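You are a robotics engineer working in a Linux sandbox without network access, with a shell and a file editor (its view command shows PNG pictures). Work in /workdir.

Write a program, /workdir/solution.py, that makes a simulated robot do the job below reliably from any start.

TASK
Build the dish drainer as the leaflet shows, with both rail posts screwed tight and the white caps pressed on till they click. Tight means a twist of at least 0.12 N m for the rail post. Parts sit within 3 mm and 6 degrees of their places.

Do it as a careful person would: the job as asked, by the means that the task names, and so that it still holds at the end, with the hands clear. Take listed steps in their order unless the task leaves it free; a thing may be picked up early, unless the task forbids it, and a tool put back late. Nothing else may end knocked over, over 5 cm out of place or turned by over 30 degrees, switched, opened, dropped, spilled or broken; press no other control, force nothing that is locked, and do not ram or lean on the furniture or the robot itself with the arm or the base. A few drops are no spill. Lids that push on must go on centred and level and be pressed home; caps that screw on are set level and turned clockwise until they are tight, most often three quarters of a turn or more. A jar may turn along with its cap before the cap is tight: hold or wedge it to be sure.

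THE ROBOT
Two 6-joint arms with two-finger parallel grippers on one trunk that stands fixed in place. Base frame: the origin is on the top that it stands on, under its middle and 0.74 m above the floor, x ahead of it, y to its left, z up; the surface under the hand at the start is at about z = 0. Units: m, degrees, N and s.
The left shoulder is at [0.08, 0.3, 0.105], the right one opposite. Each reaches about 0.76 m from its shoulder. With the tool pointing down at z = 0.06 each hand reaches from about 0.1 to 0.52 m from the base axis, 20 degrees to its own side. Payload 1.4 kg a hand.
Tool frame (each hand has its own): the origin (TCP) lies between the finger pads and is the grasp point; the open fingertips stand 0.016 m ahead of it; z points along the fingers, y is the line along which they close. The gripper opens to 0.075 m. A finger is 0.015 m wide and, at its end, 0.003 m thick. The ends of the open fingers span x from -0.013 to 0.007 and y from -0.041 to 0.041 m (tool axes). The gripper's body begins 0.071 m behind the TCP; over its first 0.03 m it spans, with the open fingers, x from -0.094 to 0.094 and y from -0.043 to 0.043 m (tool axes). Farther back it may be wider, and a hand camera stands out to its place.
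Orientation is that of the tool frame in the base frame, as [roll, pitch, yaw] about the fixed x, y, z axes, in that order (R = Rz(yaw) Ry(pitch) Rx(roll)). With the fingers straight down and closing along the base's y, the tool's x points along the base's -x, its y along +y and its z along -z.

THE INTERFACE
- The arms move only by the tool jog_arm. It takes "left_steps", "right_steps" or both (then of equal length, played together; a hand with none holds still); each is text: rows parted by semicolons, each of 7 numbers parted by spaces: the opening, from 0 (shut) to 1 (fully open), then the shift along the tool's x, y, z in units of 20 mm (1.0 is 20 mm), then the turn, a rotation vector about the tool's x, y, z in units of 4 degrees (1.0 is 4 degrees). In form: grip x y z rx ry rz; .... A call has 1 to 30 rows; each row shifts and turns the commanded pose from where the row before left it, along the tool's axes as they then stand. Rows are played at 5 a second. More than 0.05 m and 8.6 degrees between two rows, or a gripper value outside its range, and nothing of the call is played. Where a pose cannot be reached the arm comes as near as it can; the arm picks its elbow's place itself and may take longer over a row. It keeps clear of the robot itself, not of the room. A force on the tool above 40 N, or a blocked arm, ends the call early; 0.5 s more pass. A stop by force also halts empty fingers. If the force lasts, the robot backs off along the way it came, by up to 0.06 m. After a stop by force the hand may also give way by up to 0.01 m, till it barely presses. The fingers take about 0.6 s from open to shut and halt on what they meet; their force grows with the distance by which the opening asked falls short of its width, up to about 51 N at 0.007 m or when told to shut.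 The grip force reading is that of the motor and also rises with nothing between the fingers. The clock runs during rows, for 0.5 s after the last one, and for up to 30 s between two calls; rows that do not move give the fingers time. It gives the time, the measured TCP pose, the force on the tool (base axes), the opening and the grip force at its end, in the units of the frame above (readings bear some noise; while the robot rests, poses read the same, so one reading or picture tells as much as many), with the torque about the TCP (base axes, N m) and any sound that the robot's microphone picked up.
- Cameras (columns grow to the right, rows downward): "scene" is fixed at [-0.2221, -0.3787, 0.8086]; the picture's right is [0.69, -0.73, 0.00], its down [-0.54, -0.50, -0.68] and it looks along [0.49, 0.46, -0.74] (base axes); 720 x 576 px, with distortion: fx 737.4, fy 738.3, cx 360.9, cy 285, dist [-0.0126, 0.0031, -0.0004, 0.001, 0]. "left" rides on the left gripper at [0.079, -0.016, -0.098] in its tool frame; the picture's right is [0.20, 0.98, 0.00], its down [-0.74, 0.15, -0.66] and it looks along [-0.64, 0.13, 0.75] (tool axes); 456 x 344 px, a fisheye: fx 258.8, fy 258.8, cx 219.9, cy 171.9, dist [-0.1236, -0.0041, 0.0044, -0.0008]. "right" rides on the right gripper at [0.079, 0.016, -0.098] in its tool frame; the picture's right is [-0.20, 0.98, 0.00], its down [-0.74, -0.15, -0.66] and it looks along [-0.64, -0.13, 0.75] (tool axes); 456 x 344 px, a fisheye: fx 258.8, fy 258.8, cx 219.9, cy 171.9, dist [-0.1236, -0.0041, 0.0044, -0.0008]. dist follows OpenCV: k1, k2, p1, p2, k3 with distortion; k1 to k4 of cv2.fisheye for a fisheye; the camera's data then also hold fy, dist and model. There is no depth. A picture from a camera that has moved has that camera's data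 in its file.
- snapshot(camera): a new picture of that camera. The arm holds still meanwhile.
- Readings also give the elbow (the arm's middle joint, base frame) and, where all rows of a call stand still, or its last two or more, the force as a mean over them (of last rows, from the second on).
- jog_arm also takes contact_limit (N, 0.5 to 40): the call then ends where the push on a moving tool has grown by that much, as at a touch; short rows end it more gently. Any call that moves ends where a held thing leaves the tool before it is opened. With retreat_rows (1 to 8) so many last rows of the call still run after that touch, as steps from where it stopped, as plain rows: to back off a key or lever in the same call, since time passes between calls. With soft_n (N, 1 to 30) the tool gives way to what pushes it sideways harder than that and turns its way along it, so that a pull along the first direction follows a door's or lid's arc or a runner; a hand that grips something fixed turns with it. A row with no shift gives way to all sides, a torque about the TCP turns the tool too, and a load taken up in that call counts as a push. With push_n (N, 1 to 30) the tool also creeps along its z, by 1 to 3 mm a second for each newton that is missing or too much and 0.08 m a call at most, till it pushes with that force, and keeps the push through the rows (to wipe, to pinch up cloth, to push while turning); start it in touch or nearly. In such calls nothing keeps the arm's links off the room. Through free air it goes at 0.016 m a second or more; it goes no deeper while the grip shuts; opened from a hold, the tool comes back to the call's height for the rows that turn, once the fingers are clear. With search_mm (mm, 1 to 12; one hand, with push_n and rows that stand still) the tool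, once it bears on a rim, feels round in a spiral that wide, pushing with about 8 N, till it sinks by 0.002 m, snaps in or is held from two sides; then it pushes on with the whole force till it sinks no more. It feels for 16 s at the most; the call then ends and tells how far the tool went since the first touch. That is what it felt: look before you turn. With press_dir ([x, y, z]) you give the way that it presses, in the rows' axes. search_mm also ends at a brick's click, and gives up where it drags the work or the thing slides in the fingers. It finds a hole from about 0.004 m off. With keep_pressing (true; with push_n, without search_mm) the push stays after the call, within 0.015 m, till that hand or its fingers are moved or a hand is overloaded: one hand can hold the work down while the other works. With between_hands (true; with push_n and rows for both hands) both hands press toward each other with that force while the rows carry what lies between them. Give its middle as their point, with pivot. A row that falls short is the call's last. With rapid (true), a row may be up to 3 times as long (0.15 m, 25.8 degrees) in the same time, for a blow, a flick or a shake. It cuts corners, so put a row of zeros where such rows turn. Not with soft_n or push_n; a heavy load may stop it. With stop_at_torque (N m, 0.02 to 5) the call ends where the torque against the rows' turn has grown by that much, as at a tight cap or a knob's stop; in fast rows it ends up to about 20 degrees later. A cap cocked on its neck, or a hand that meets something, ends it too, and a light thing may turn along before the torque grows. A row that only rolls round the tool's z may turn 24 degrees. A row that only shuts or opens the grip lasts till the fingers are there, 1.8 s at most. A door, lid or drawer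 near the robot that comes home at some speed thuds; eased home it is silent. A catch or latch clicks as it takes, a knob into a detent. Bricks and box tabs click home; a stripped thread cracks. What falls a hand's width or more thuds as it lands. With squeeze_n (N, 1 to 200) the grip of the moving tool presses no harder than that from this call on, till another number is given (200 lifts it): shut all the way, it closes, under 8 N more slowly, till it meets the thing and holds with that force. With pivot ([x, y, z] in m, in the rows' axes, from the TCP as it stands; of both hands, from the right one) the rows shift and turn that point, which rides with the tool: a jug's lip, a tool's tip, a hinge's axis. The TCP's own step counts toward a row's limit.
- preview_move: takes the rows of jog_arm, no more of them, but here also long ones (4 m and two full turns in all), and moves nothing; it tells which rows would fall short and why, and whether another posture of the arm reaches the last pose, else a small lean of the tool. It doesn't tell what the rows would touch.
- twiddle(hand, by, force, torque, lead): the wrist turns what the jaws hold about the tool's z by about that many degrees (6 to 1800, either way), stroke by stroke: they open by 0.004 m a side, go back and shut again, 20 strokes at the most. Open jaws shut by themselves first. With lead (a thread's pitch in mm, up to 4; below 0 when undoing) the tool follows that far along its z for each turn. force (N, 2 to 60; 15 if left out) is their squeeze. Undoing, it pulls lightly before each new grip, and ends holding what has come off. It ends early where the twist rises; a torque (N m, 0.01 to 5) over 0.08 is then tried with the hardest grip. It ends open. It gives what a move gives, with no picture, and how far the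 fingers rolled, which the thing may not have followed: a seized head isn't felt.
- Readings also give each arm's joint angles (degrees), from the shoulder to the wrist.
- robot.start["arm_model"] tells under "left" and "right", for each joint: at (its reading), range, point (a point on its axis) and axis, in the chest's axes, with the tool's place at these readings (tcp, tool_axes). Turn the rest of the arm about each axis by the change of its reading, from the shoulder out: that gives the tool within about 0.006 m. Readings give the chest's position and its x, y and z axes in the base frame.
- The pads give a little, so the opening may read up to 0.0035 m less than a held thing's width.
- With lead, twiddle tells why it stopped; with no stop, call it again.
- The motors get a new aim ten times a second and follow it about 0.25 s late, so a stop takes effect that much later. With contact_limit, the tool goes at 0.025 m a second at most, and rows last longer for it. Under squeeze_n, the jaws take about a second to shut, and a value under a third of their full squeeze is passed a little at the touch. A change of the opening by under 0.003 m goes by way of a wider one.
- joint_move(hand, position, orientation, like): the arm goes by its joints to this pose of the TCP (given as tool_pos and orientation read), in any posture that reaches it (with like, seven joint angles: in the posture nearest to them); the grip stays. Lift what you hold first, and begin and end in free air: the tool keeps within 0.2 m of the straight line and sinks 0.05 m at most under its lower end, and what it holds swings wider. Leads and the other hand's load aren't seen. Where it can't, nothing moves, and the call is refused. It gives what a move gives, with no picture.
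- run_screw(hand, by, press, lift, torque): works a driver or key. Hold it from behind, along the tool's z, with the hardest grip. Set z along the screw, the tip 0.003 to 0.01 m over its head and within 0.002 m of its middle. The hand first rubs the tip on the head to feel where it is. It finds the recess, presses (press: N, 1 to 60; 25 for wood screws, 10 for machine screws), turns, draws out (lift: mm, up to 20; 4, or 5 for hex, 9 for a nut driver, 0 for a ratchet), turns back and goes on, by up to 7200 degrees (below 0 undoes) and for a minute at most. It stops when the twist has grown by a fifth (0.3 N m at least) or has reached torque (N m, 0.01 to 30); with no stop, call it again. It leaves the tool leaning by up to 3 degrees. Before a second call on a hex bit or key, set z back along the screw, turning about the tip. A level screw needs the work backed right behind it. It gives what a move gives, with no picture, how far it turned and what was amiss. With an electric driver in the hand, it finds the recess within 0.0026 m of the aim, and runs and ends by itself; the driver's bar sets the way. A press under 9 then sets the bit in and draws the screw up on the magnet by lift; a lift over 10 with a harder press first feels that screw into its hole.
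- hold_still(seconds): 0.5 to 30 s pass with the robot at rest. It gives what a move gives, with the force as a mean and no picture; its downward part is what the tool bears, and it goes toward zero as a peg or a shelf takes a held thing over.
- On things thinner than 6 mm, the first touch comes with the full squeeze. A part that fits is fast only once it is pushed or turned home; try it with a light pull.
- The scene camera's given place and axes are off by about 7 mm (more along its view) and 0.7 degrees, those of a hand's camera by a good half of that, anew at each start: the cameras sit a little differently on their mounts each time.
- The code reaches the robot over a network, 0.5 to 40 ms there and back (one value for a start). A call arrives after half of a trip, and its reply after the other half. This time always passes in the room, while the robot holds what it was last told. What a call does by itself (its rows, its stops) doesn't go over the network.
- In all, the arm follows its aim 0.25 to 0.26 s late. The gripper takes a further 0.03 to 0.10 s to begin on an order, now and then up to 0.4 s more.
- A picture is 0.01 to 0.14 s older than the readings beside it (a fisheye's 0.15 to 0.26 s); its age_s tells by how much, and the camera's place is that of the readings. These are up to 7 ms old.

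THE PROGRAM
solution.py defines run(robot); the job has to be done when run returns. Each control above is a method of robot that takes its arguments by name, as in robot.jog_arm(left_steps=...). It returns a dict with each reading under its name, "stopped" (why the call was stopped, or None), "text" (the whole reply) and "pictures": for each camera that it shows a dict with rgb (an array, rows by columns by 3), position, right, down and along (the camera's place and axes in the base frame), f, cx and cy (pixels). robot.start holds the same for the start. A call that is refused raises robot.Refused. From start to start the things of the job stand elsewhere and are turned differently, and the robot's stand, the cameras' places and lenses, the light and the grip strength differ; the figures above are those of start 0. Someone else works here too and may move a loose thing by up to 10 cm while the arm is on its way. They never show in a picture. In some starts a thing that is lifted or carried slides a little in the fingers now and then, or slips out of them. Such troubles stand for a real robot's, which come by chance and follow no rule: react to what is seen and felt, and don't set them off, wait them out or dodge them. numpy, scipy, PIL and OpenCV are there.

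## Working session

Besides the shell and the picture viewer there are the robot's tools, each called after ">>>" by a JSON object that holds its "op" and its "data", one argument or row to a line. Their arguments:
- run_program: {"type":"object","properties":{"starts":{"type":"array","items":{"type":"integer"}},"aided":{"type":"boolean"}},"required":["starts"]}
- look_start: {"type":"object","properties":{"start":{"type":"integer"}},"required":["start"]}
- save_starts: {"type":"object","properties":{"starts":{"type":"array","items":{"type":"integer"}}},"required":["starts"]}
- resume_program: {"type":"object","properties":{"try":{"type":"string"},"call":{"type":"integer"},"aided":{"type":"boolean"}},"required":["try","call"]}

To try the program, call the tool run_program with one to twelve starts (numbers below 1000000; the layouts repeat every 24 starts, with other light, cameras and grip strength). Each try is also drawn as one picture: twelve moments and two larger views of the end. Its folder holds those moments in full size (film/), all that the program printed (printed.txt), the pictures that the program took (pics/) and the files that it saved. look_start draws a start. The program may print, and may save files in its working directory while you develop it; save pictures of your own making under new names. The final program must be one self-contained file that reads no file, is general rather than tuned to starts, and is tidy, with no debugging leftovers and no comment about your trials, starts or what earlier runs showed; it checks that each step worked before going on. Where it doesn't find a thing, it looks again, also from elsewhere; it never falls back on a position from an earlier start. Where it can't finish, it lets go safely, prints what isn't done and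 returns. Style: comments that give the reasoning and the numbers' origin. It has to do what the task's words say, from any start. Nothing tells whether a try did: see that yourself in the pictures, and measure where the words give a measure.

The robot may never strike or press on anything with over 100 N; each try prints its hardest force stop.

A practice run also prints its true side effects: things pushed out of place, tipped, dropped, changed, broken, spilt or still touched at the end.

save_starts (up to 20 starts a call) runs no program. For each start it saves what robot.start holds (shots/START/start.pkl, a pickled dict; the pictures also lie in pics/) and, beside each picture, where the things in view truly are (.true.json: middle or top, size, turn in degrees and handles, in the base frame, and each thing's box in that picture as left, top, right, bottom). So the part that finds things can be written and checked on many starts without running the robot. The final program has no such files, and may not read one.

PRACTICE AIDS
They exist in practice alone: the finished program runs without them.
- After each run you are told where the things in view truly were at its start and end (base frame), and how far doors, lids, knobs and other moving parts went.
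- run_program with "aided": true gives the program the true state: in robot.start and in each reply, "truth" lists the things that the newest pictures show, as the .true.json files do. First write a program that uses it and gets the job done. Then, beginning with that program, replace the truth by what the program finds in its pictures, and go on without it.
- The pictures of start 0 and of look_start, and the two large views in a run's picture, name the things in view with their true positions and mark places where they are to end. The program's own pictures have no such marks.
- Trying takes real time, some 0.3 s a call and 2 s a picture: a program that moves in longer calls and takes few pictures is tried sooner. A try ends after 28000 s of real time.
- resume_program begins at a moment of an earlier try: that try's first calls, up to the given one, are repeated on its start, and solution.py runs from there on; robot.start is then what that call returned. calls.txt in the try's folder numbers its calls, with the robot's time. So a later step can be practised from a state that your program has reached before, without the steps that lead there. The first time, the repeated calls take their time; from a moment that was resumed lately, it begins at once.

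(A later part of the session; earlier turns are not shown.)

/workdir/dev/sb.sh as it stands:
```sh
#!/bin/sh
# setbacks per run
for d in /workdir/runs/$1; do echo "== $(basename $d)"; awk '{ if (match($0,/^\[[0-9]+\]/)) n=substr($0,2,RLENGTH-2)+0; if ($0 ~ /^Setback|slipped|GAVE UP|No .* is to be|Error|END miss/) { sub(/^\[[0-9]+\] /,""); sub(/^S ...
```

```bash
cd /workdir && cat src/75_survey* src/70_find*
```

```text
# ---------------------------------------------------------------- taking stock

# The share of a thing's outline that has to show for it to count as still there, and as newly found.
STILL_THERE, FOUND = 0.45, 0.65
# The merit with which a fallen part is believed at once, and when all of the table has been looked at.
SURE, LIKELY = 0.9, 0.65
# What tells a lying part's ends apart (mm along and above its axis): the post's stud, the cup's last holes, the cap's mouth.
DARK_SPOTS = {POST: (-7, 0), CUP: (78, 28), CAP: (1, 0)}
CLUTTER_HEIGHT = 60 * MM    # the parts of other jobs that stand within reach measure up to 55 mm in the pictures
STOCK = {LONG_HOLDER: 1, SHORT_HOLDER: 1, RAIL: 1, CUP: 1, CAP: 3, POST: 2, GLASS_PEG: 3, PLATE_PEG: 10}


class Survey:
    """Finds the things of the job and keeps track of them."""

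    def __init__(self, world, eyes):
        self.world, self.eyes, self.base = world, eyes, None
        self.cells = grid(*[np.arange(low + 0.06, high, 0.04) for low, high in WORK_AREA], [0.0])
        self.cells[::2, 2] = CUP.high
        # What has to be looked for, what has just been found, and where the jaws have shut on nothing.
        self.doubted, self.vouched, self.missed = [], [], []

    def first_look(self):
        world, eyes = self.world, self.eyes
        for arm in world.arms:
            arm.move(np.linspace(arm.q, PARKED, 11)[1:])
        if not any(eyes.calibrate(eyes.tour(self.cells, count)) for count in (10, 6)):
            raise Setback("the base is nowhere to be seen")
        self.base = self.base or world.add(Thing(BASE, eyes.calibration.board))
        for arm in world.arms:
            if not any(eyes.calibrate(eyes.tour(apply(self.base.pose, HOLES), 4, arm=arm)) > 1 for _ in range(2)):
                raise Setback(f"the {arm.side} camera does not make out the base")
        self.base.put(eyes.calibration.board)
        eyes.balance()
        views = eyes.views
        if not world.of(LEAFLET):
            self.find_leaflet(views)
        if not self.take_stock(views, SURE):
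            views = views + eyes.tour(self.cells, 12)
            self.take_stock(views, LIKELY)
        self.find_clutter(views)
        # A wall runs along the table's left side, beyond the left arm's plate and beyond all that is on the table.
        edge = max(thing.skin[:, 1].max() for thing in world.things if thing.kind.colour)
        world.unseen = [wall(max(0.44, edge + 0.02))]
        return True

    def find_leaflet(self, views):
        """The leaflet stands somewhere close behind the base, as a tent."""
        x, y = self.base.pose[:2, 3]
        leaflet = self.world.add(Thing(LEAFLET, shift(x + 0.14, y) @ spin(1, LEAFLET_LEAN)))
        for search in (0.1, 0.01):
            place, support = self.eyes.fit(leaflet, views, search)
            leaflet.put(place)
        trace('leaflet', place[:3, 3], yaw_of(place) / DEG, support)
        self.world.add(obstacle(place @ shift(z=LEAFLET.high) @ spin(1, -2 * LEAFLET_LEAN), -297, -8, 2, 410))

    def find_clutter(self, views):
        """Whatever else stands on the table becomes an obstacle: blobs that no picture sees the bare table through."""
        solid = self.eyes.top_view({view: self.eyes.likeness(view, "anything") for view in views}, CLUTTER_HEIGHT / 2) > 0.7
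        depth = distance_transform_edt(np.pad(solid, 1))[1:-1, 1:-1] * CELL
        rods = self.world.of(*RODS)
        bulky = [thing for thing in self.world.things if thing not in (self.world.table, *rods)]
        while depth.max() > 12 * MM:
            i, j = np.unravel_index(depth.argmax(), depth.shape)
            place, radius = shift(*(WORK_AREA[:, 0] + np.array([i, j]) * CELL)), min(depth[i, j], 0.04)
            cv2.circle(depth, (int(j), int(i)), int(1.7 * radius / CELL), 0.0, -1)
            # A blob near a known thing is only its shadow, which is narrow for a rod.
            column = place[:3, 3] + np.outer([0.005, 0.03, 0.06], EZ)
            if self.world.distances(column, bulky, 0.05).min() > 0.04 and self.world.distances(column, rods, 0.05).min() > 0.018:
                self.world.add(obstacle(place, 0, CLUTTER_HEIGHT / MM, 2 * radius / MM))

    def take_stock(self, views, needed):
        """Enters what the pictures show of the job's things; tells whether all of them are known then."""
        world = self.world
        for kind, count in STOCK.items():
            while len(world.of(kind)) < count:
                thing = self.find_fallen(kind, views, needed) if kind in RODS else self.find(kind, views)
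                if not thing:
                    break
                world.add(thing)
                if kind in SLOTS:
                    self.fill(thing, views)
        return all(len(world.of(kind)) >= count for kind, count in STOCK.items())

    def fill(self, holder, views):
        """Enters the parts that show in a holder, trying it both ways round."""
        world, trials = self.world, []
        for place in holder.pose @ spin(2, np.array([0, np.pi])):
            holder.put(place)
            parts = [Thing(site.kind, site.pose, holder) for site in sites(holder)]
            world.things += parts
            holder.put(self.eyes.fit(holder, views, 4 * MM)[0])
            trials.append((np.nan_to_num([self.eyes.fit(part, views, 2 * MM)[1] for part in parts]), parts, holder.pose))
            del world.things[-len(parts):]
            trace('  holder', holder.pose[:2, 3] * 1000, yaw_of(holder.pose) / DEG, trials[-1][0])
        supports, parts, place = max(trials, key=lambda trial: trial[0].sum())
        holder.put(place)
        world.things += [part for part, support in zip(parts, supports) if support > 0.3]

    def find(self, kind, views):
        """A thing of this kind that stands on the table as it should and that the world does not yet hold, or None."""
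        eyes, images = self.eyes, {view: self.eyes.likeness(view, kind.colour) for view in views}
        # The pegs in a holder hide much of its outline.
        best = 0.3 if kind in SLOTS else FOUND, None
        for score, guess in eyes.guesses(kind, pose(), images, 1 if kind in SLOTS else 6):
            thing = Thing(kind, guess)
            for search in (8 * MM if kind.round else 20 * MM, 2 * MM):
                place, support = eyes.fit(thing, views, search)
                thing.put(place)
            if support > best[0]:
                trace('  guess', kind.name, score, support, thing.middle * 1000, place[:3, 2])
                best = support, thing
            if best[1] and best[0] + score > 1.1:
                break
        return best[1]

    def find_fallen(self, kind, views, needed):
        """A part that has fallen on the table, on something low, across its edge or into a hole; or None.

        A place's merit is the share of the outline that shows there, plus half of how well it stands out on the map.
        """
        world, eyes, found = self.world, self.eyes, [(0, None)]
        images = {view: eyes.novelty(view, kind.colour) for view in views}

        def fitted(rest, place, search):
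            place, support = eyes.fit(Thing(kind, world.settled(kind, rest, place)), views, search)
            overlap = -world.distances(apply(place, kind.skin()), world.things, FAR).min()
            return np.nan_to_num(support) - ramp(overlap, 3 * MM, 30 * MM), place

        for z, rest in product((0, BOARD[2] / 2, BOARD[2]), kind.rests()):
            for score, place in eyes.guesses(kind, shift(z=z) @ rest, images, 2):
                middle = apply(place, kind.middle)
                # The map hardly tells which way a stubby part lies.
                yaws = np.arange(0, 180 if kind in (CUP, CAP) and abs(rest[2, 2]) < 0.5 else 1, 15) * DEG
                place = max((fitted(rest, pose(middle) @ turn @ pose(-middle) @ place, max(kind.width / 3, 10 * MM))
                             for turn in spin(2, yaws)), key=lambda each: each[0])[1]
                for search in (5 * MM, 2 * MM):
                    support, place = fitted(rest, place, search)
                if abs((apply(place, kind.middle) - middle)[2]) < 10 * MM:
                    trace('  fallen', '%.2f %.2f' % (score, support), z, int(rest[2, 2] * 1.5), apply(place, kind.middle) * 1000, place[:3, 2 if kind.round else 0])
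                    misses = sum(norm(spot - middle) < 25 * MM for spot in self.missed)
                    found.append((support + score / 2 - 0.12 * misses, place))
        merit, place = max(found, key=lambda each: each[0])
        if kind in DARK_SPOTS and merit and abs(place[2, 2]) < 0.7:
            ends = [place, place @ pose(2 * kind.middle) @ spin(1, np.pi)]
            along, above = np.outer(DARK_SPOTS[kind], MM * EZ)
            place = ends[eyes.darker(apply(np.array(ends), along) + above, kind.width / 6, views)]
        found = [(needed, None), (merit, merit and Thing(kind, place))]
        for site in [site for stand in world.of(BASE, *SLOTS) for site in sites(stand) if site.kind is kind]:
            if not any(site.has(part) for part in world.of(kind)):
                support = eyes.fit(site, views, 2 * MM)[1]
                found.append((support + 0.15 if support > FOUND else 0, Thing(kind, site.pose, site.parent)))
                trace('  in hole', kind.name, support, site.middle * 1000)
        return max(found, key=lambda each: each[0])[1]

    def sight_base(self, view):
        """Takes the base's place anew from a close picture, since work on it pushes it about."""
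        world, eyes, base = self.world, self.eyes, self.base
        standing = [thing for thing in world.things if thing.parent is base]
        empty = np.flatnonzero(world.distances(apply(base.pose, HOLES), standing, FAR) > 5 * MM)
        fits = [fit_board(view, base.pose, empty, lambda points: eyes.in_sight(view, points, [base]), reaches)
                for reaches in ((4, 2.5, 1.5), (12, 8, 4, 2.5, 1.5))]
        place, information, hits = max(fits, key=lambda fit: fit[2].sum())
        if hits.sum() < max(10, 0.6 * len(hits)):
            trace('  base unseen', hits.sum(), len(hits))
            return 0 if len(hits) > 30 else np.nan
        eyes.calibration.update(view, place, information)
        trace('  base', hits.sum(), len(hits), eyes.calibration.surprise, (eyes.calibration.board - base.pose)[:2, 3] * 1000, yaw_of(inverse(base.pose) @ eyes.calibration.board) / DEG)
        base.put(eyes.calibration.board)
        return hits.mean()

    def sight(self, thing, views):
        """Takes a thing's place anew if it is about where it was; gives the share of its outline that shows there."""
        eyes, kind, holder = self.eyes, thing.kind, thing.parent
        if thing is self.base:
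            return np.fmax.reduce([self.sight_base(view) for view in views])
        if holder:
            self.sight(holder, views)
        if kind in SLOTS:
            thing.put(flat_pose(*thing.pose[:2, 3], yaw_of(thing.pose)))
        expected = thing.pose
        if not kind.round:
            # The sides of a long thing look the same when it has been pushed along them.
            place, support = eyes.fit(thing, views, (kind.half[0], 10 * MM), frame=expected)
        elif holder:
            # The holes are wider than the pegs, which may stand upright in them or lean by about 8 degrees.
            fits, upright = [eyes.fit(thing, views, 4 * MM, STANDING)], flat_pose(*expected[:2, 3], yaw_of(expected), expected[2, 3])
            for lean in np.r_[[np.zeros(3)], circle(4 * DEG, 6), circle(8 * DEG, 12)] if fits[0][1] < 0.85 else []:
                thing.put(upright @ nudge(np.r_[0, 0, 0, lean]), holder)
                fits.append(eyes.fit(thing, views, 2 * MM, STANDING))
            place, support = max(fits, key=lambda fit: np.nan_to_num(fit[1]) + 0.12 * (fit is fits[0]))
        else:
            place, support = eyes.fit(thing, views, 10 * MM)
        trace('  sight', kind.name, support, apply(place, kind.middle) * 1000, (place - expected)[:2, 3] * 1000, place[:2, 2] / DEG)
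        thing.put(place if support > STILL_THERE else expected, holder)
        return support

    def review(self):
        """Checks from above that the loose things are still where they were, as someone else works here too."""
        loose = [thing for thing in self.world.things if thing.kind.colour and not thing.parent and thing.kind is not LEAFLET]
        views = self.eyes.tour(np.array([thing.middle for thing in loose]), 3)
        self.doubted += [thing for thing in loose if self.sight(thing, views) < STILL_THERE]
        self.resolve()
        return True

    def doubt(self, thing):
        """Breaks off a step because a close picture does not show a thing, unless others have just shown it there."""
        if thing not in self.vouched:
            self.doubted.append(thing)
            raise Setback(f"the {thing.kind.name} does not show where it was")

    def lose(self, part):
        """Has a part looked for afresh, with no notion of how it lies."""
        part.put(part.pose)
        self.world.things.remove(part)
        self.doubted.append(part)

    def resolve(self):
        while self.doubted:
            self.locate(self.doubted[-1])
            self.doubted.pop()

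    def tours(self, near):
        """Ever more pictures of the table, first close round a point and then of all of it."""
        views = []
        for radius, count in ((0.17, 4), (0.3, 5), (2, 10)):
            away = norm((self.cells - near)[:, :2])
            views = views + self.eyes.tour(self.cells[away < away.min() + radius], count, views)
            yield views

    def locate(self, thing):
        """Looks for a thing that may have been moved, or for a lost one, which is not in the world."""
        world, kind = self.world, thing.kind
        known, riders = thing in world.things, [each for each in world.things if each.parent is thing]
        trace('locate', kind.name, thing.middle * 1000)
        for count, views in enumerate(self.tours(thing.middle)):
            if thing.parent and self.sight(thing.parent, views) < STILL_THERE:
                return self.locate(thing.parent)
            if known and self.sight(thing, views) > (STILL_THERE + FOUND) / 2:
                return self.vouched.append(thing)
            with world.without(thing, *riders):
                upright = known and kind not in RODS and not count and thing.skin[:, 2].max() < kind.high + 3 * MM
                found = (self.find(kind, views) if upright or kind not in GRIPS
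                         else self.find_fallen(kind, views, SURE if count < 2 else LIKELY))
            if found:
                place = found.pose
                self.vouched.append(thing)
                if kind not in GRIPS and place[:3, 0] @ thing.pose[:3, 0] < 0:
                    place = place @ spin(2, np.pi)
                if thing is self.base:
                    self.eyes.calibration.replace(place)
                thing.put(place, found.parent)
                return None if known else world.things.append(thing)
        print(f"No {kind.name} is to be seen.")
        if known and kind in GRIPS:
            world.things.remove(thing)


# ---------------------------------------------------------------- looking

LOOK_OPENING = 30 * MM
# The part of the table that the hands can work on, and the grain of maps of it.
WORK_AREA, CELL = np.array([(-0.15, 0.63), (-0.45, 0.63)]), 2.5 * MM
TABLE_EDGE = -0.11      # x; the floor, which has the colour of the parts, shows a little behind the robot
# How far a thing may be from where it is expected: shifts, then turns, in base axes.
LEVEL = np.array([10 * MM, 10 * MM, 0.3 * MM, 0.2 * DEG, 0.2 * DEG, 5 * DEG])
STANDING = np.array([MM, MM, 0.3 * MM, 0.7 * DEG, 0.7 * DEG, 0.1 * DEG])


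class Eyes:
    """Chooses where to look from, keeps the pictures, and finds things in them."""

    def __init__(self, world, pictures):
        self.world, self.views, self.calibration = world, [], None
        self.stances, self.windows, self.grey = {}, {}, {}
        for arm in world.arms:
            q = world.random.uniform([-110, -45, 35, -10, -55, -105], [110, 60, 150, 82, 55, 105], (40000, 6)) * DEG
            q = q[(arm.frames(q)[-1] @ arm.mount)[:, 2, 2] < -0.45]
            centres, radii = arm.balls(q, LOOK_OPENING)
            self.stances[arm] = q[(world.distances(centres, world.unseen, 0.1) - radii).min(1) > CLEARANCE + 5 * MM]
            self.windows[arm] = arm.view(pictures[arm.side], LOOK_OPENING)

    def look(self, arm):
        view = arm.look()
        view.limbs = limbs(self.world.other(arm)) + limbs(arm, arm.q)[:2]
        self.views = self.views[-40:] + [view]
        return view

    def prospect(self, arm, q, points):
        """How well (0 to 1) each point shows from these joints. What stands in the way counts for a single stance."""
        camera, window = arm.true_pose(q) @ arm.mount, self.windows[arm]
        local, eye = apply(inverse(camera), points), camera[..., :3, 3]
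        # From 0.25 m straight above, a pixel is about a millimetre, which is enough for any part.
        sharpness = 0.25 ** 2 * (eye[..., 2:] - points[:, 2]) / norm(local) ** 3
        quality = np.sqrt(np.clip(sharpness, 0, 1)) * window.shows(window.lens(local))
        if q.ndim == 1:
            things = self.world.things + limbs(self.world.other(arm))
            quality *= self.world.depths(eye, unit(points - eye), things) > norm(local) - 0.025
        return quality

    def tour(self, points, count, known=(), arm=None):
        """Takes the pictures that add most to the known ones about the points, from stances unlike recent ones."""
        arms = [arm] if arm else [arm for arm in self.world.arms if not arm.held]
        need, chosen, offers = np.ones(len(points)), {arm: [] for arm in arms}, {}
        for view in known:
            need *= 1 - 0.65 * self.prospect(view.arm, view.q, points)
        for arm in arms:
            q = self.stances[arm]
            q = q[self.world.clearance(arm, q) > CLEARANCE + 5 * MM]
            offers[arm] = q, self.prospect(arm, q, points)
        for _ in range(count):
            ranked = []
            for arm, (q, quality) in offers.items():
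                earlier = np.array([PARKED] + chosen[arm] + [view.q for view in self.views[-20:] if view.arm is arm])
                novelty = np.minimum(sweep(q[:, None], earlier).min(1) / 0.18, 1)
                for k in np.argsort(-novelty * (quality @ need))[:12]:
                    shown = self.prospect(arm, q[k], points)
                    ranked.append((novelty[k] * shown @ need, arm, q[k], shown))
            _, arm, q, shown = max(ranked, key=lambda offer: offer[0])
            chosen[arm].append(q)
            need *= 1 - 0.65 * shown
        views = []
        for arm, stances in sorted(chosen.items(), key=lambda each: -sweep(each[0].q, PARKED)):
            while stances:
                self.world.go(arm, stances.pop(sweep(np.array(stances), arm.q).argmin()), LOOK_OPENING)
                views.append(self.look(arm))
        return views

    def calibrate(self, views):
        """Learns the arms' errors and the base's place from those pictures that show its pattern of holes."""
        sightings = [(view, *match_holes(view)) for view in views]
        sightings = sorted([(view, inverse(view.pose) @ T, T, count) for view, T, count in sightings if count >= 7],
                           key=lambda sighting: -sighting[3])

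        def agreeing(place):
            return [s for s in sightings if norm(apply(s[2], HOLES) - apply(place, HOLES)).max() < 0.08]

        if not sightings:
            return 0
        sightings = max((agreeing(s[2]) for s in sightings), key=len)
        if self.calibration is None:
            self.calibration = Calibration(self.world.arms, sightings[0][2])
        for view, relative, _, _ in sightings:
            self.calibration.update(view, *fit_board(view, view.pose @ relative)[:2])
        for view in self.views:
            view.pose = view.arm.true_pose(view.q) @ view.arm.mount
        return len(sightings)

    def balance(self):
        """Takes each camera's colour of the grey table, which fills most of the space near the robot."""
        points = grid(np.arange(0, 0.25, 0.01), np.arange(-0.2, 0.2, 0.01), [0.0])
        for arm in self.world.arms:
            spots = [(view, view.project(points)) for view in self.views if view.arm is arm]
            self.grey[arm] = np.median(np.concatenate([sample(v.smooth, at)[v.shows(at)] for v, at in spots]), 0)

    def shades(self, view):
        """Red, green and blue as logarithms of ratios to the table's grey; their differences do not change with the light."""
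        return cv2.split(np.log((view.smooth + 4) / (self.grey[view.arm] + 4)).astype(np.float32))

    def likeness(self, view, colour):
        """How much each pixel has a colour, from 0 to 1.

        Red over blue is about 0.5 on both woods, 0.13 on paper and 0.05 on the caps; green over red is 0.2 on the holders.
        """
        (red, green, blue), patch = self.shades(view), np.ones((5, 5))
        if colour in ("wood", "dark wood"):
            return ramp(red - blue, 0.12, 0.45)
        if colour == "green":
            return ramp(green - red, 0.03, 0.16) * ramp(green - blue, 0.02, 0.08)
        if colour == "white":
            return ramp(blue, -0.4, 0.8)
        if colour == "steel":
            return ramp(green - cv2.erode(green, patch), 0.1, 0.5) * ramp(green, -0.9, -0.4) * ramp(red - blue, 0.35, 0.2)
        busy = ramp(cv2.morphologyEx(green, cv2.MORPH_GRADIENT, patch), 0.12, 0.25)
        other = np.maximum(busy, ramp(green, -0.8, -1.1)) * ramp(np.abs(red - green), 0.15, 0.08)
        return cv2.morphologyEx(other, cv2.MORPH_CLOSE, np.ones((13, 13)))

    def novelty(self, view, colour):
        """How much each pixel looks like a fallen part, and unlike the bare ground; not a number where there is no such."""
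        world, (base,) = self.world, self.world.of(BASE)
        rays = view.rays(grid(*[np.arange(1, size, 3) for size in view.size]))
        ground, board = [view.eye + rays * (z - view.eye[2]) / np.minimum(rays[:, 2:], -1e-3) for z in (0, BOARD[2])]
        # Wood and white also stand out on the holders and on the robot's plates.
        others = [thing for thing in world.things if thing not in (world.table, base)
                  and (colour == "steel" or thing.kind in GRIPS or thing.kind.half[2] > BASE.half[2])]
        free, board = np.isinf(world.depths(view.eye, rays, others + view.limbs, 3 * MM)), apply(inverse(base.pose), board)
        plain = np.isinf(world.depths(view.eye, rays, [base, world.unseen[-1]], 3 * MM)) & (ground[:, 0] > TABLE_EDGE)
        wooden = ((np.abs(board[:, :2]) < BASE.half[:2] - 3 * MM).all(1) & (norm(board[:, None] - HOLES).min(1) > 10 * MM)
                  & (np.abs(norm(board - RECESS) - RECESS_RADIUS + 4 * MM) > 8 * MM))
        plain, wooden = [view.open * cv2.resize((free & mask).reshape(view.size[0] // 3, -1).T.astype(np.float32), view.size)
                         for mask in (plain, wooden)]
        red, green, _ = self.shades(view)
        on_plain = on_wood = self.likeness(view, "anything" if colour == "steel" else colour)
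        if colour == "wood":
            # On its own kind of wood, a round part is a bright ridge between shadows.
            on_wood = 5 * (green - cv2.GaussianBlur(green * wooden, (0, 0), 8) / (cv2.GaussianBlur(wooden, (0, 0), 8) + 1e-3))
        elif colour == "dark wood":
            on_wood = ramp(red - green - np.sum((red - green) * wooden) / (wooden.sum() + 1), 0.01, 0.07)
        elif colour == "steel":
            on_wood = 1 - self.likeness(view, "wood")
        return np.where(plain > 0.5, on_plain, np.where(wooden > 0.5, np.clip(on_wood, -0.7, 0.7), np.nan))

    def in_sight(self, view, points, ignore=(), swell=1.5 * MM):
        things = [thing for thing in self.world.things if thing is not self.world.table and thing not in ignore]
        depths = self.world.depths(view.eye, unit(points - view.eye), things + view.limbs, swell)
        return view.shows(view.project(points)) & (depths > norm(points - view.eye))

    def darker(self, points, size, views):
        """Which of the points has the darkest spot within a patch of this size round it."""
        total = np.zeros(len(points))
        for view in views:
            scale = view.focal[0] / norm(points[0] - view.eye)
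            if self.in_sight(view, points).all():
                total += scale * sample(cv2.erode(self.shades(view)[0], np.ones([int(size * scale) | 1] * 2)), view.project(points))
        trace('  darker', total / 1000)
        return total.argmin()

    def top_view(self, images, z):
        """A map of the work area at height z, as the mean of an image for each view."""
        xs, ys = [np.arange(low, high, 4 * CELL) + 1.5 * CELL for low, high in WORK_AREA]
        points, total, weights = grid(xs, ys, [z]), 0, 0.05

        def fine(values):
            return cv2.resize(values.reshape(len(xs), len(ys), -1).astype(np.float32), None, fx=4, fy=4)

        for view, image in images.items():
            rays, pixels = points - view.eye, view.project(points)
            weight = np.clip(0.25 ** 2 * -rays[:, 2] / norm(rays) ** 3, 0, 1) * view.shows(pixels)
            weight[weight > 0] *= self.in_sight(view, points[weight > 0], swell=4 * MM)
            values = cv2.remap(image, fine(pixels), None, cv2.INTER_LINEAR)
            total, weights = total + fine(weight) * np.nan_to_num(values), weights + fine(weight) * np.isfinite(values)
        return total / weights

    def guesses(self, kind, rest, images, count):
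        """The likeliest poses of a thing that rests so: its cross-section is slid and turned over the top view."""
        middle, standing = apply(rest, kind.middle)[2], kind.round and abs(rest[2, 2]) > 0.9
        picture = self.top_view(images, middle + (0.97 * kind.half[2] if standing else 0.5 * kind.half[1] * kind.round))
        cells = int(norm(kind.half) / CELL) + 5
        section = grid(*[np.arange(-cells, cells + 1) * CELL] * 2, [middle])
        yaws, scores = np.arange(0, 1 if standing else 180, 4) * DEG, []
        for yaw in yaws:
            distance = kind.solids[0].distance(apply(inverse(spin(2, yaw) @ rest), section)).reshape(2 * cells + 1, -1)
            if kind is CUP and standing:
                distance = np.abs(distance + MM) - 3 * MM
            inside, band = distance < 0, (distance > 2 * MM) & (distance < 10 * MM)
            kernel = inside / inside.sum() - band / band.sum()
            scores.append(cv2.filter2D(picture, -1, kernel, borderType=cv2.BORDER_REPLICATE))
        best, turns, found = np.max(scores, 0), np.argmax(scores, 0), []
        for _ in range(count):
            i, j = np.unravel_index(best.argmax(), best.shape)
            found.append((best[i, j], flat_pose(*(WORK_AREA[:, 0] + np.array([i, j]) * CELL), yaws[turns[i, j]]) @ rest))
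            cv2.circle(best, (int(j), int(i)), int(max(kind.half.max(), 0.018) / CELL), -1.0, -1)
        return [(score, place) for score, place in found if score > 0.14]

    def fit(self, thing, views, search, spread=LEVEL, plain=False, frame=None, ahead=0.0):
        """The thing's pose by its outline in these pictures, and the share of the outline in sight that edges confirm.

        It is searched so far along x and y round its expected place, or round a point ahead of that along x.
        A frame gives other axes, and another pivot, for the search and the spread. With plain, edges of any colour count.
        Out of sight, the share is not a number.
        """
        T, kind, jobs = thing.pose, thing.kind, []
        for view in views:
            # Colour is no help with steel, nor with wood in front of the wooden base.
            backed = np.isfinite(self.world.depths(view.eye, unit(thing.middle - view.eye), self.world.of(BASE)))
            colourless = plain or kind is CUP or (kind is not BASE and "wood" in kind.colour and backed)
            outline = kind.outline(T, view.eye, colourless)
            usable = self.in_sight(view, outline[0], [thing])
            if usable.mean() > 0.2:
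                jobs.append((view, [part[usable] for part in outline], None if colourless else self.likeness(view, kind.colour)))
        if not jobs:
            return T, np.nan
        if frame is None:
            frame = pose(T[:3, 3] if abs(T[2, 2]) > 0.8 else thing.middle)
        search = np.broadcast_to(search, 2)
        pitch = max(1.2 * MM, np.sqrt(search.prod()) / 18)
        steps = grid(*[np.linspace(-1, 1, 2 * max(int(far / pitch), 1) + 1) for far in search])
        shifts = steps * search + [ahead, 0]
        scores = sum(contrast(view, outline, shifts @ frame[:3, :2].T, likeness) for view, outline, likeness in jobs)
        start = np.r_[shifts[(scores - 0.15 * np.abs(scores) * norm(shifts / search)).argmax()], np.zeros(4)]

        def moved(x):
            return frame @ nudge(x) @ inverse(frame)

        # Each picture's own pose is good to a millimetre or two, which limits its say among several. A single
        # picture is the hand's own, and then the thing is wanted where that hand will find it.
        doubt = np.array([1.2 * MM] * 3 + [0.4 * DEG] * 3)
        loose = norm(np.c_[spread, doubt, start / 3])
        weights, total, confirmed = np.diag(np.hypot(spread, start / 3) ** -2), 0, 0
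        for view, outline, likeness in jobs:
            x, information, hits = fit_edges(view, lambda y: placed(moved(y), outline), loose, likeness, start=start)
            weight = np.linalg.solve(np.eye(6) + information * doubt ** 2, information) * (hits.sum() / (len(hits) + 3)) ** 2
            weights, total, confirmed = weights + weight, total + weight @ x, confirmed + hits.sum()
        if len(jobs) > 1:
            x = np.linalg.solve(weights, total)
        return moved(x) @ T, confirmed / (3 + sum(len(job[1][0]) for job in jobs))
```

```bash
cd /workdir && dev/sb.sh '031_*' 16
```

```text
== 031_start1
 dropped. 176
 The rail post has slipped out of the left hand. 176
 dropped. 355
 The cloth rail has slipped out of the left hand. 355
 dropped. 413
 The cutlery cup has slipped out of the right hand. 413
 right arm was held up (stopped in row 21 (right hand): the force on th 491
 right arm was held up (stopped in row 3 (right hand): the arm was bloc 503,515,527
 right arm was held up (stopped in row 3 (right hand): the force on the 539,551
 right arm was held up (stopped in row 3 (right hand): the arm was bloc 563
 right arm was held up (stopped in row 3 (right hand): the force on the 575
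 right arm was held up (stopped in row 3 (right hand): the arm was bloc 587
 GAVE UP cutlery cup 587
 dropped. 607
 The plate peg has slipped out of the left hand. 607
 dropped. 673
== 031_start10
 dropped. 181
 The rail post has slipped out of the left hand. 181
 dropped. 399
 The cloth rail has slipped out of the left hand. 399
 dropped. 454
 The cutlery cup has slipped out of the right hand. 454
 cutlery cup is not between the fingers. 533
 No cutlery cup is to be seen. 598,661
 cutlery cup is not between the fingers. 741
 No cutlery cup is to be seen. 805,869
 cutlery cup is not between the fingers. 946,991
 GAVE UP cutlery cup 1031
 dropped. 1049
 The plate peg has slipped out of the left hand. 1049
 plate peg is not between the fingers. 1178
 dropped. 1318
== 031_start11
 dropped. 204
 The rail post has slipped out of the right hand. 204
 left arm was held up (out of reach). 207
 No rail post is to be seen. 277
 rail post is not between the fingers. 357
 No rail post is to be seen. 424
 rail post is not between the fingers. 502
 No rail post is to be seen. 569,639,713,777,848
 GAVE UP rail post 848
 END missing 1685.80 851
== 031_start14
 dropped. 202
 The rail post has slipped out of the right hand. 202
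 rail post is not between the fingers. 310
 dropped. 510
 The cloth rail has slipped out of the left hand. 510
 dropped. 568
 cutlery cup does not go into its place. 634
 cutlery cup does not show where it was. 642
 dropped. 723
 The plate peg has slipped out of the right hand. 723
 dropped. 784
 The glass peg has slipped out of the right hand. 784
 dropped. 852
 The cap has slipped out of the right hand. 852
 cap does not go into its place. 946
 END missing 1707.20 972
== 031_start17
 dropped. 203
 The rail post has slipped out of the right hand. 203
 dropped. 359
 The cloth rail has slipped out of the left hand. 359
 cloth rail is not between the fingers. 445
 there is no free way for the right hand. 519,609
 GAVE UP cloth rail 855
 dropped. 937
 The cutlery cup has slipped out of the right hand. 937
 dropped. 1019
 The plate peg has slipped out of the left hand. 1019
 dropped. 1084
 The glass peg has slipped out of the right hand. 1084
 dropped. 1158
 The cap has slipped out of the right hand. 1158
 cap does not go into its place. 1262
== 031_start2
 dropped. 207
 The rail post has slipped out of the right hand. 207
 left arm was held up (stopped in row 8 (left hand): the held thing lef 452
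 The cloth rail has slipped out of the left hand. 452
 dropped. 515
 The cutlery cup has slipped out of the right hand. 515
 cutlery cup is out of reach. 583,583,583,583,583,583,583,583,583
 GAVE UP cutlery cup 583
 dropped. 603
 The plate peg has slipped out of the left hand. 603
 left arm was held up (stopped in row 10 (left hand): the arm was block 681
 plate peg is out of reach. 756,756,756,756,756,756,756
 GAVE UP plate peg 756
 dropped. 774
 The glass peg has slipped out of the left hand. 774
 glass peg cannot be placed as it is held. 851
== 031_start23
 dropped. 183
 The rail post has slipped out of the right hand. 183
 dropped. 356
 The cloth rail has slipped out of the right hand. 356
 dropped. 422
 The cutlery cup has slipped out of the left hand. 422
 plate peg does not show where it was. 475
 dropped. 504
 The plate peg has slipped out of the left hand. 504
 GAVE UP plate peg 721
 dropped. 768
 The glass peg has slipped out of the right hand. 768
 cap does not show where it was. 834
 dropped. 867
 The cap has slipped out of the left hand. 867
 END missing 1656.60 906
== 031_start3
 dropped. 178
 The rail post has slipped out of the right hand. 178
 rail post does not go into its place. 330,418,560,651,740
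 post is not between the fingers. 808
 GAVE UP rail post 808
 END missing 1324.60 825
== 031_start4
 dropped. 205
 The rail post has slipped out of the right hand. 205
 dropped. 455
 The cloth rail has slipped out of the right hand. 455
 dropped. 511
 The cutlery cup has slipped out of the right hand. 511
 dropped. 560
 The plate peg has slipped out of the right hand. 560
 dropped. 720
 The glass peg has slipped out of the right hand. 720
 dropped. 917
 The cap has slipped out of the left hand. 917
 cap does not go into its place. 1012,1093,1170,1258,1332
 cap does not show where it was. 1342
 END missing 2440.90 1382
== 031_start6
 dropped. 204
 The rail post has slipped out of the right hand. 204
 dropped. 371
 The cloth rail has slipped out of the left hand. 371
 dropped. 424
 The cutlery cup has slipped out of the right hand. 424
 dropped. 482
 The plate peg has slipped out of the left hand. 482
 GAVE UP plate peg 811
 dropped. 842
 The glass peg has slipped out of the right hand. 842
 glass peg is out of reach. 857,857,857,857,857,857,857,857,857
 GAVE UP glass peg 857
 END missing 1652.80 858
== 031_start7
 dropped. 205
 The rail post has slipped out of the right hand. 205
 rail post is out of reach. 221,221,221,221,221,221,221,221,221
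 GAVE UP rail post 221
 END missing 422.90 222
== 031_start9
 dropped. 202
 The rail post has slipped out of the right hand. 202
 No rail post is to be seen. 270,336,402,466,530,594,659,725
 rail post is not between the fingers. 801
 GAVE UP rail post 801
 END missing 1733.80 870
```

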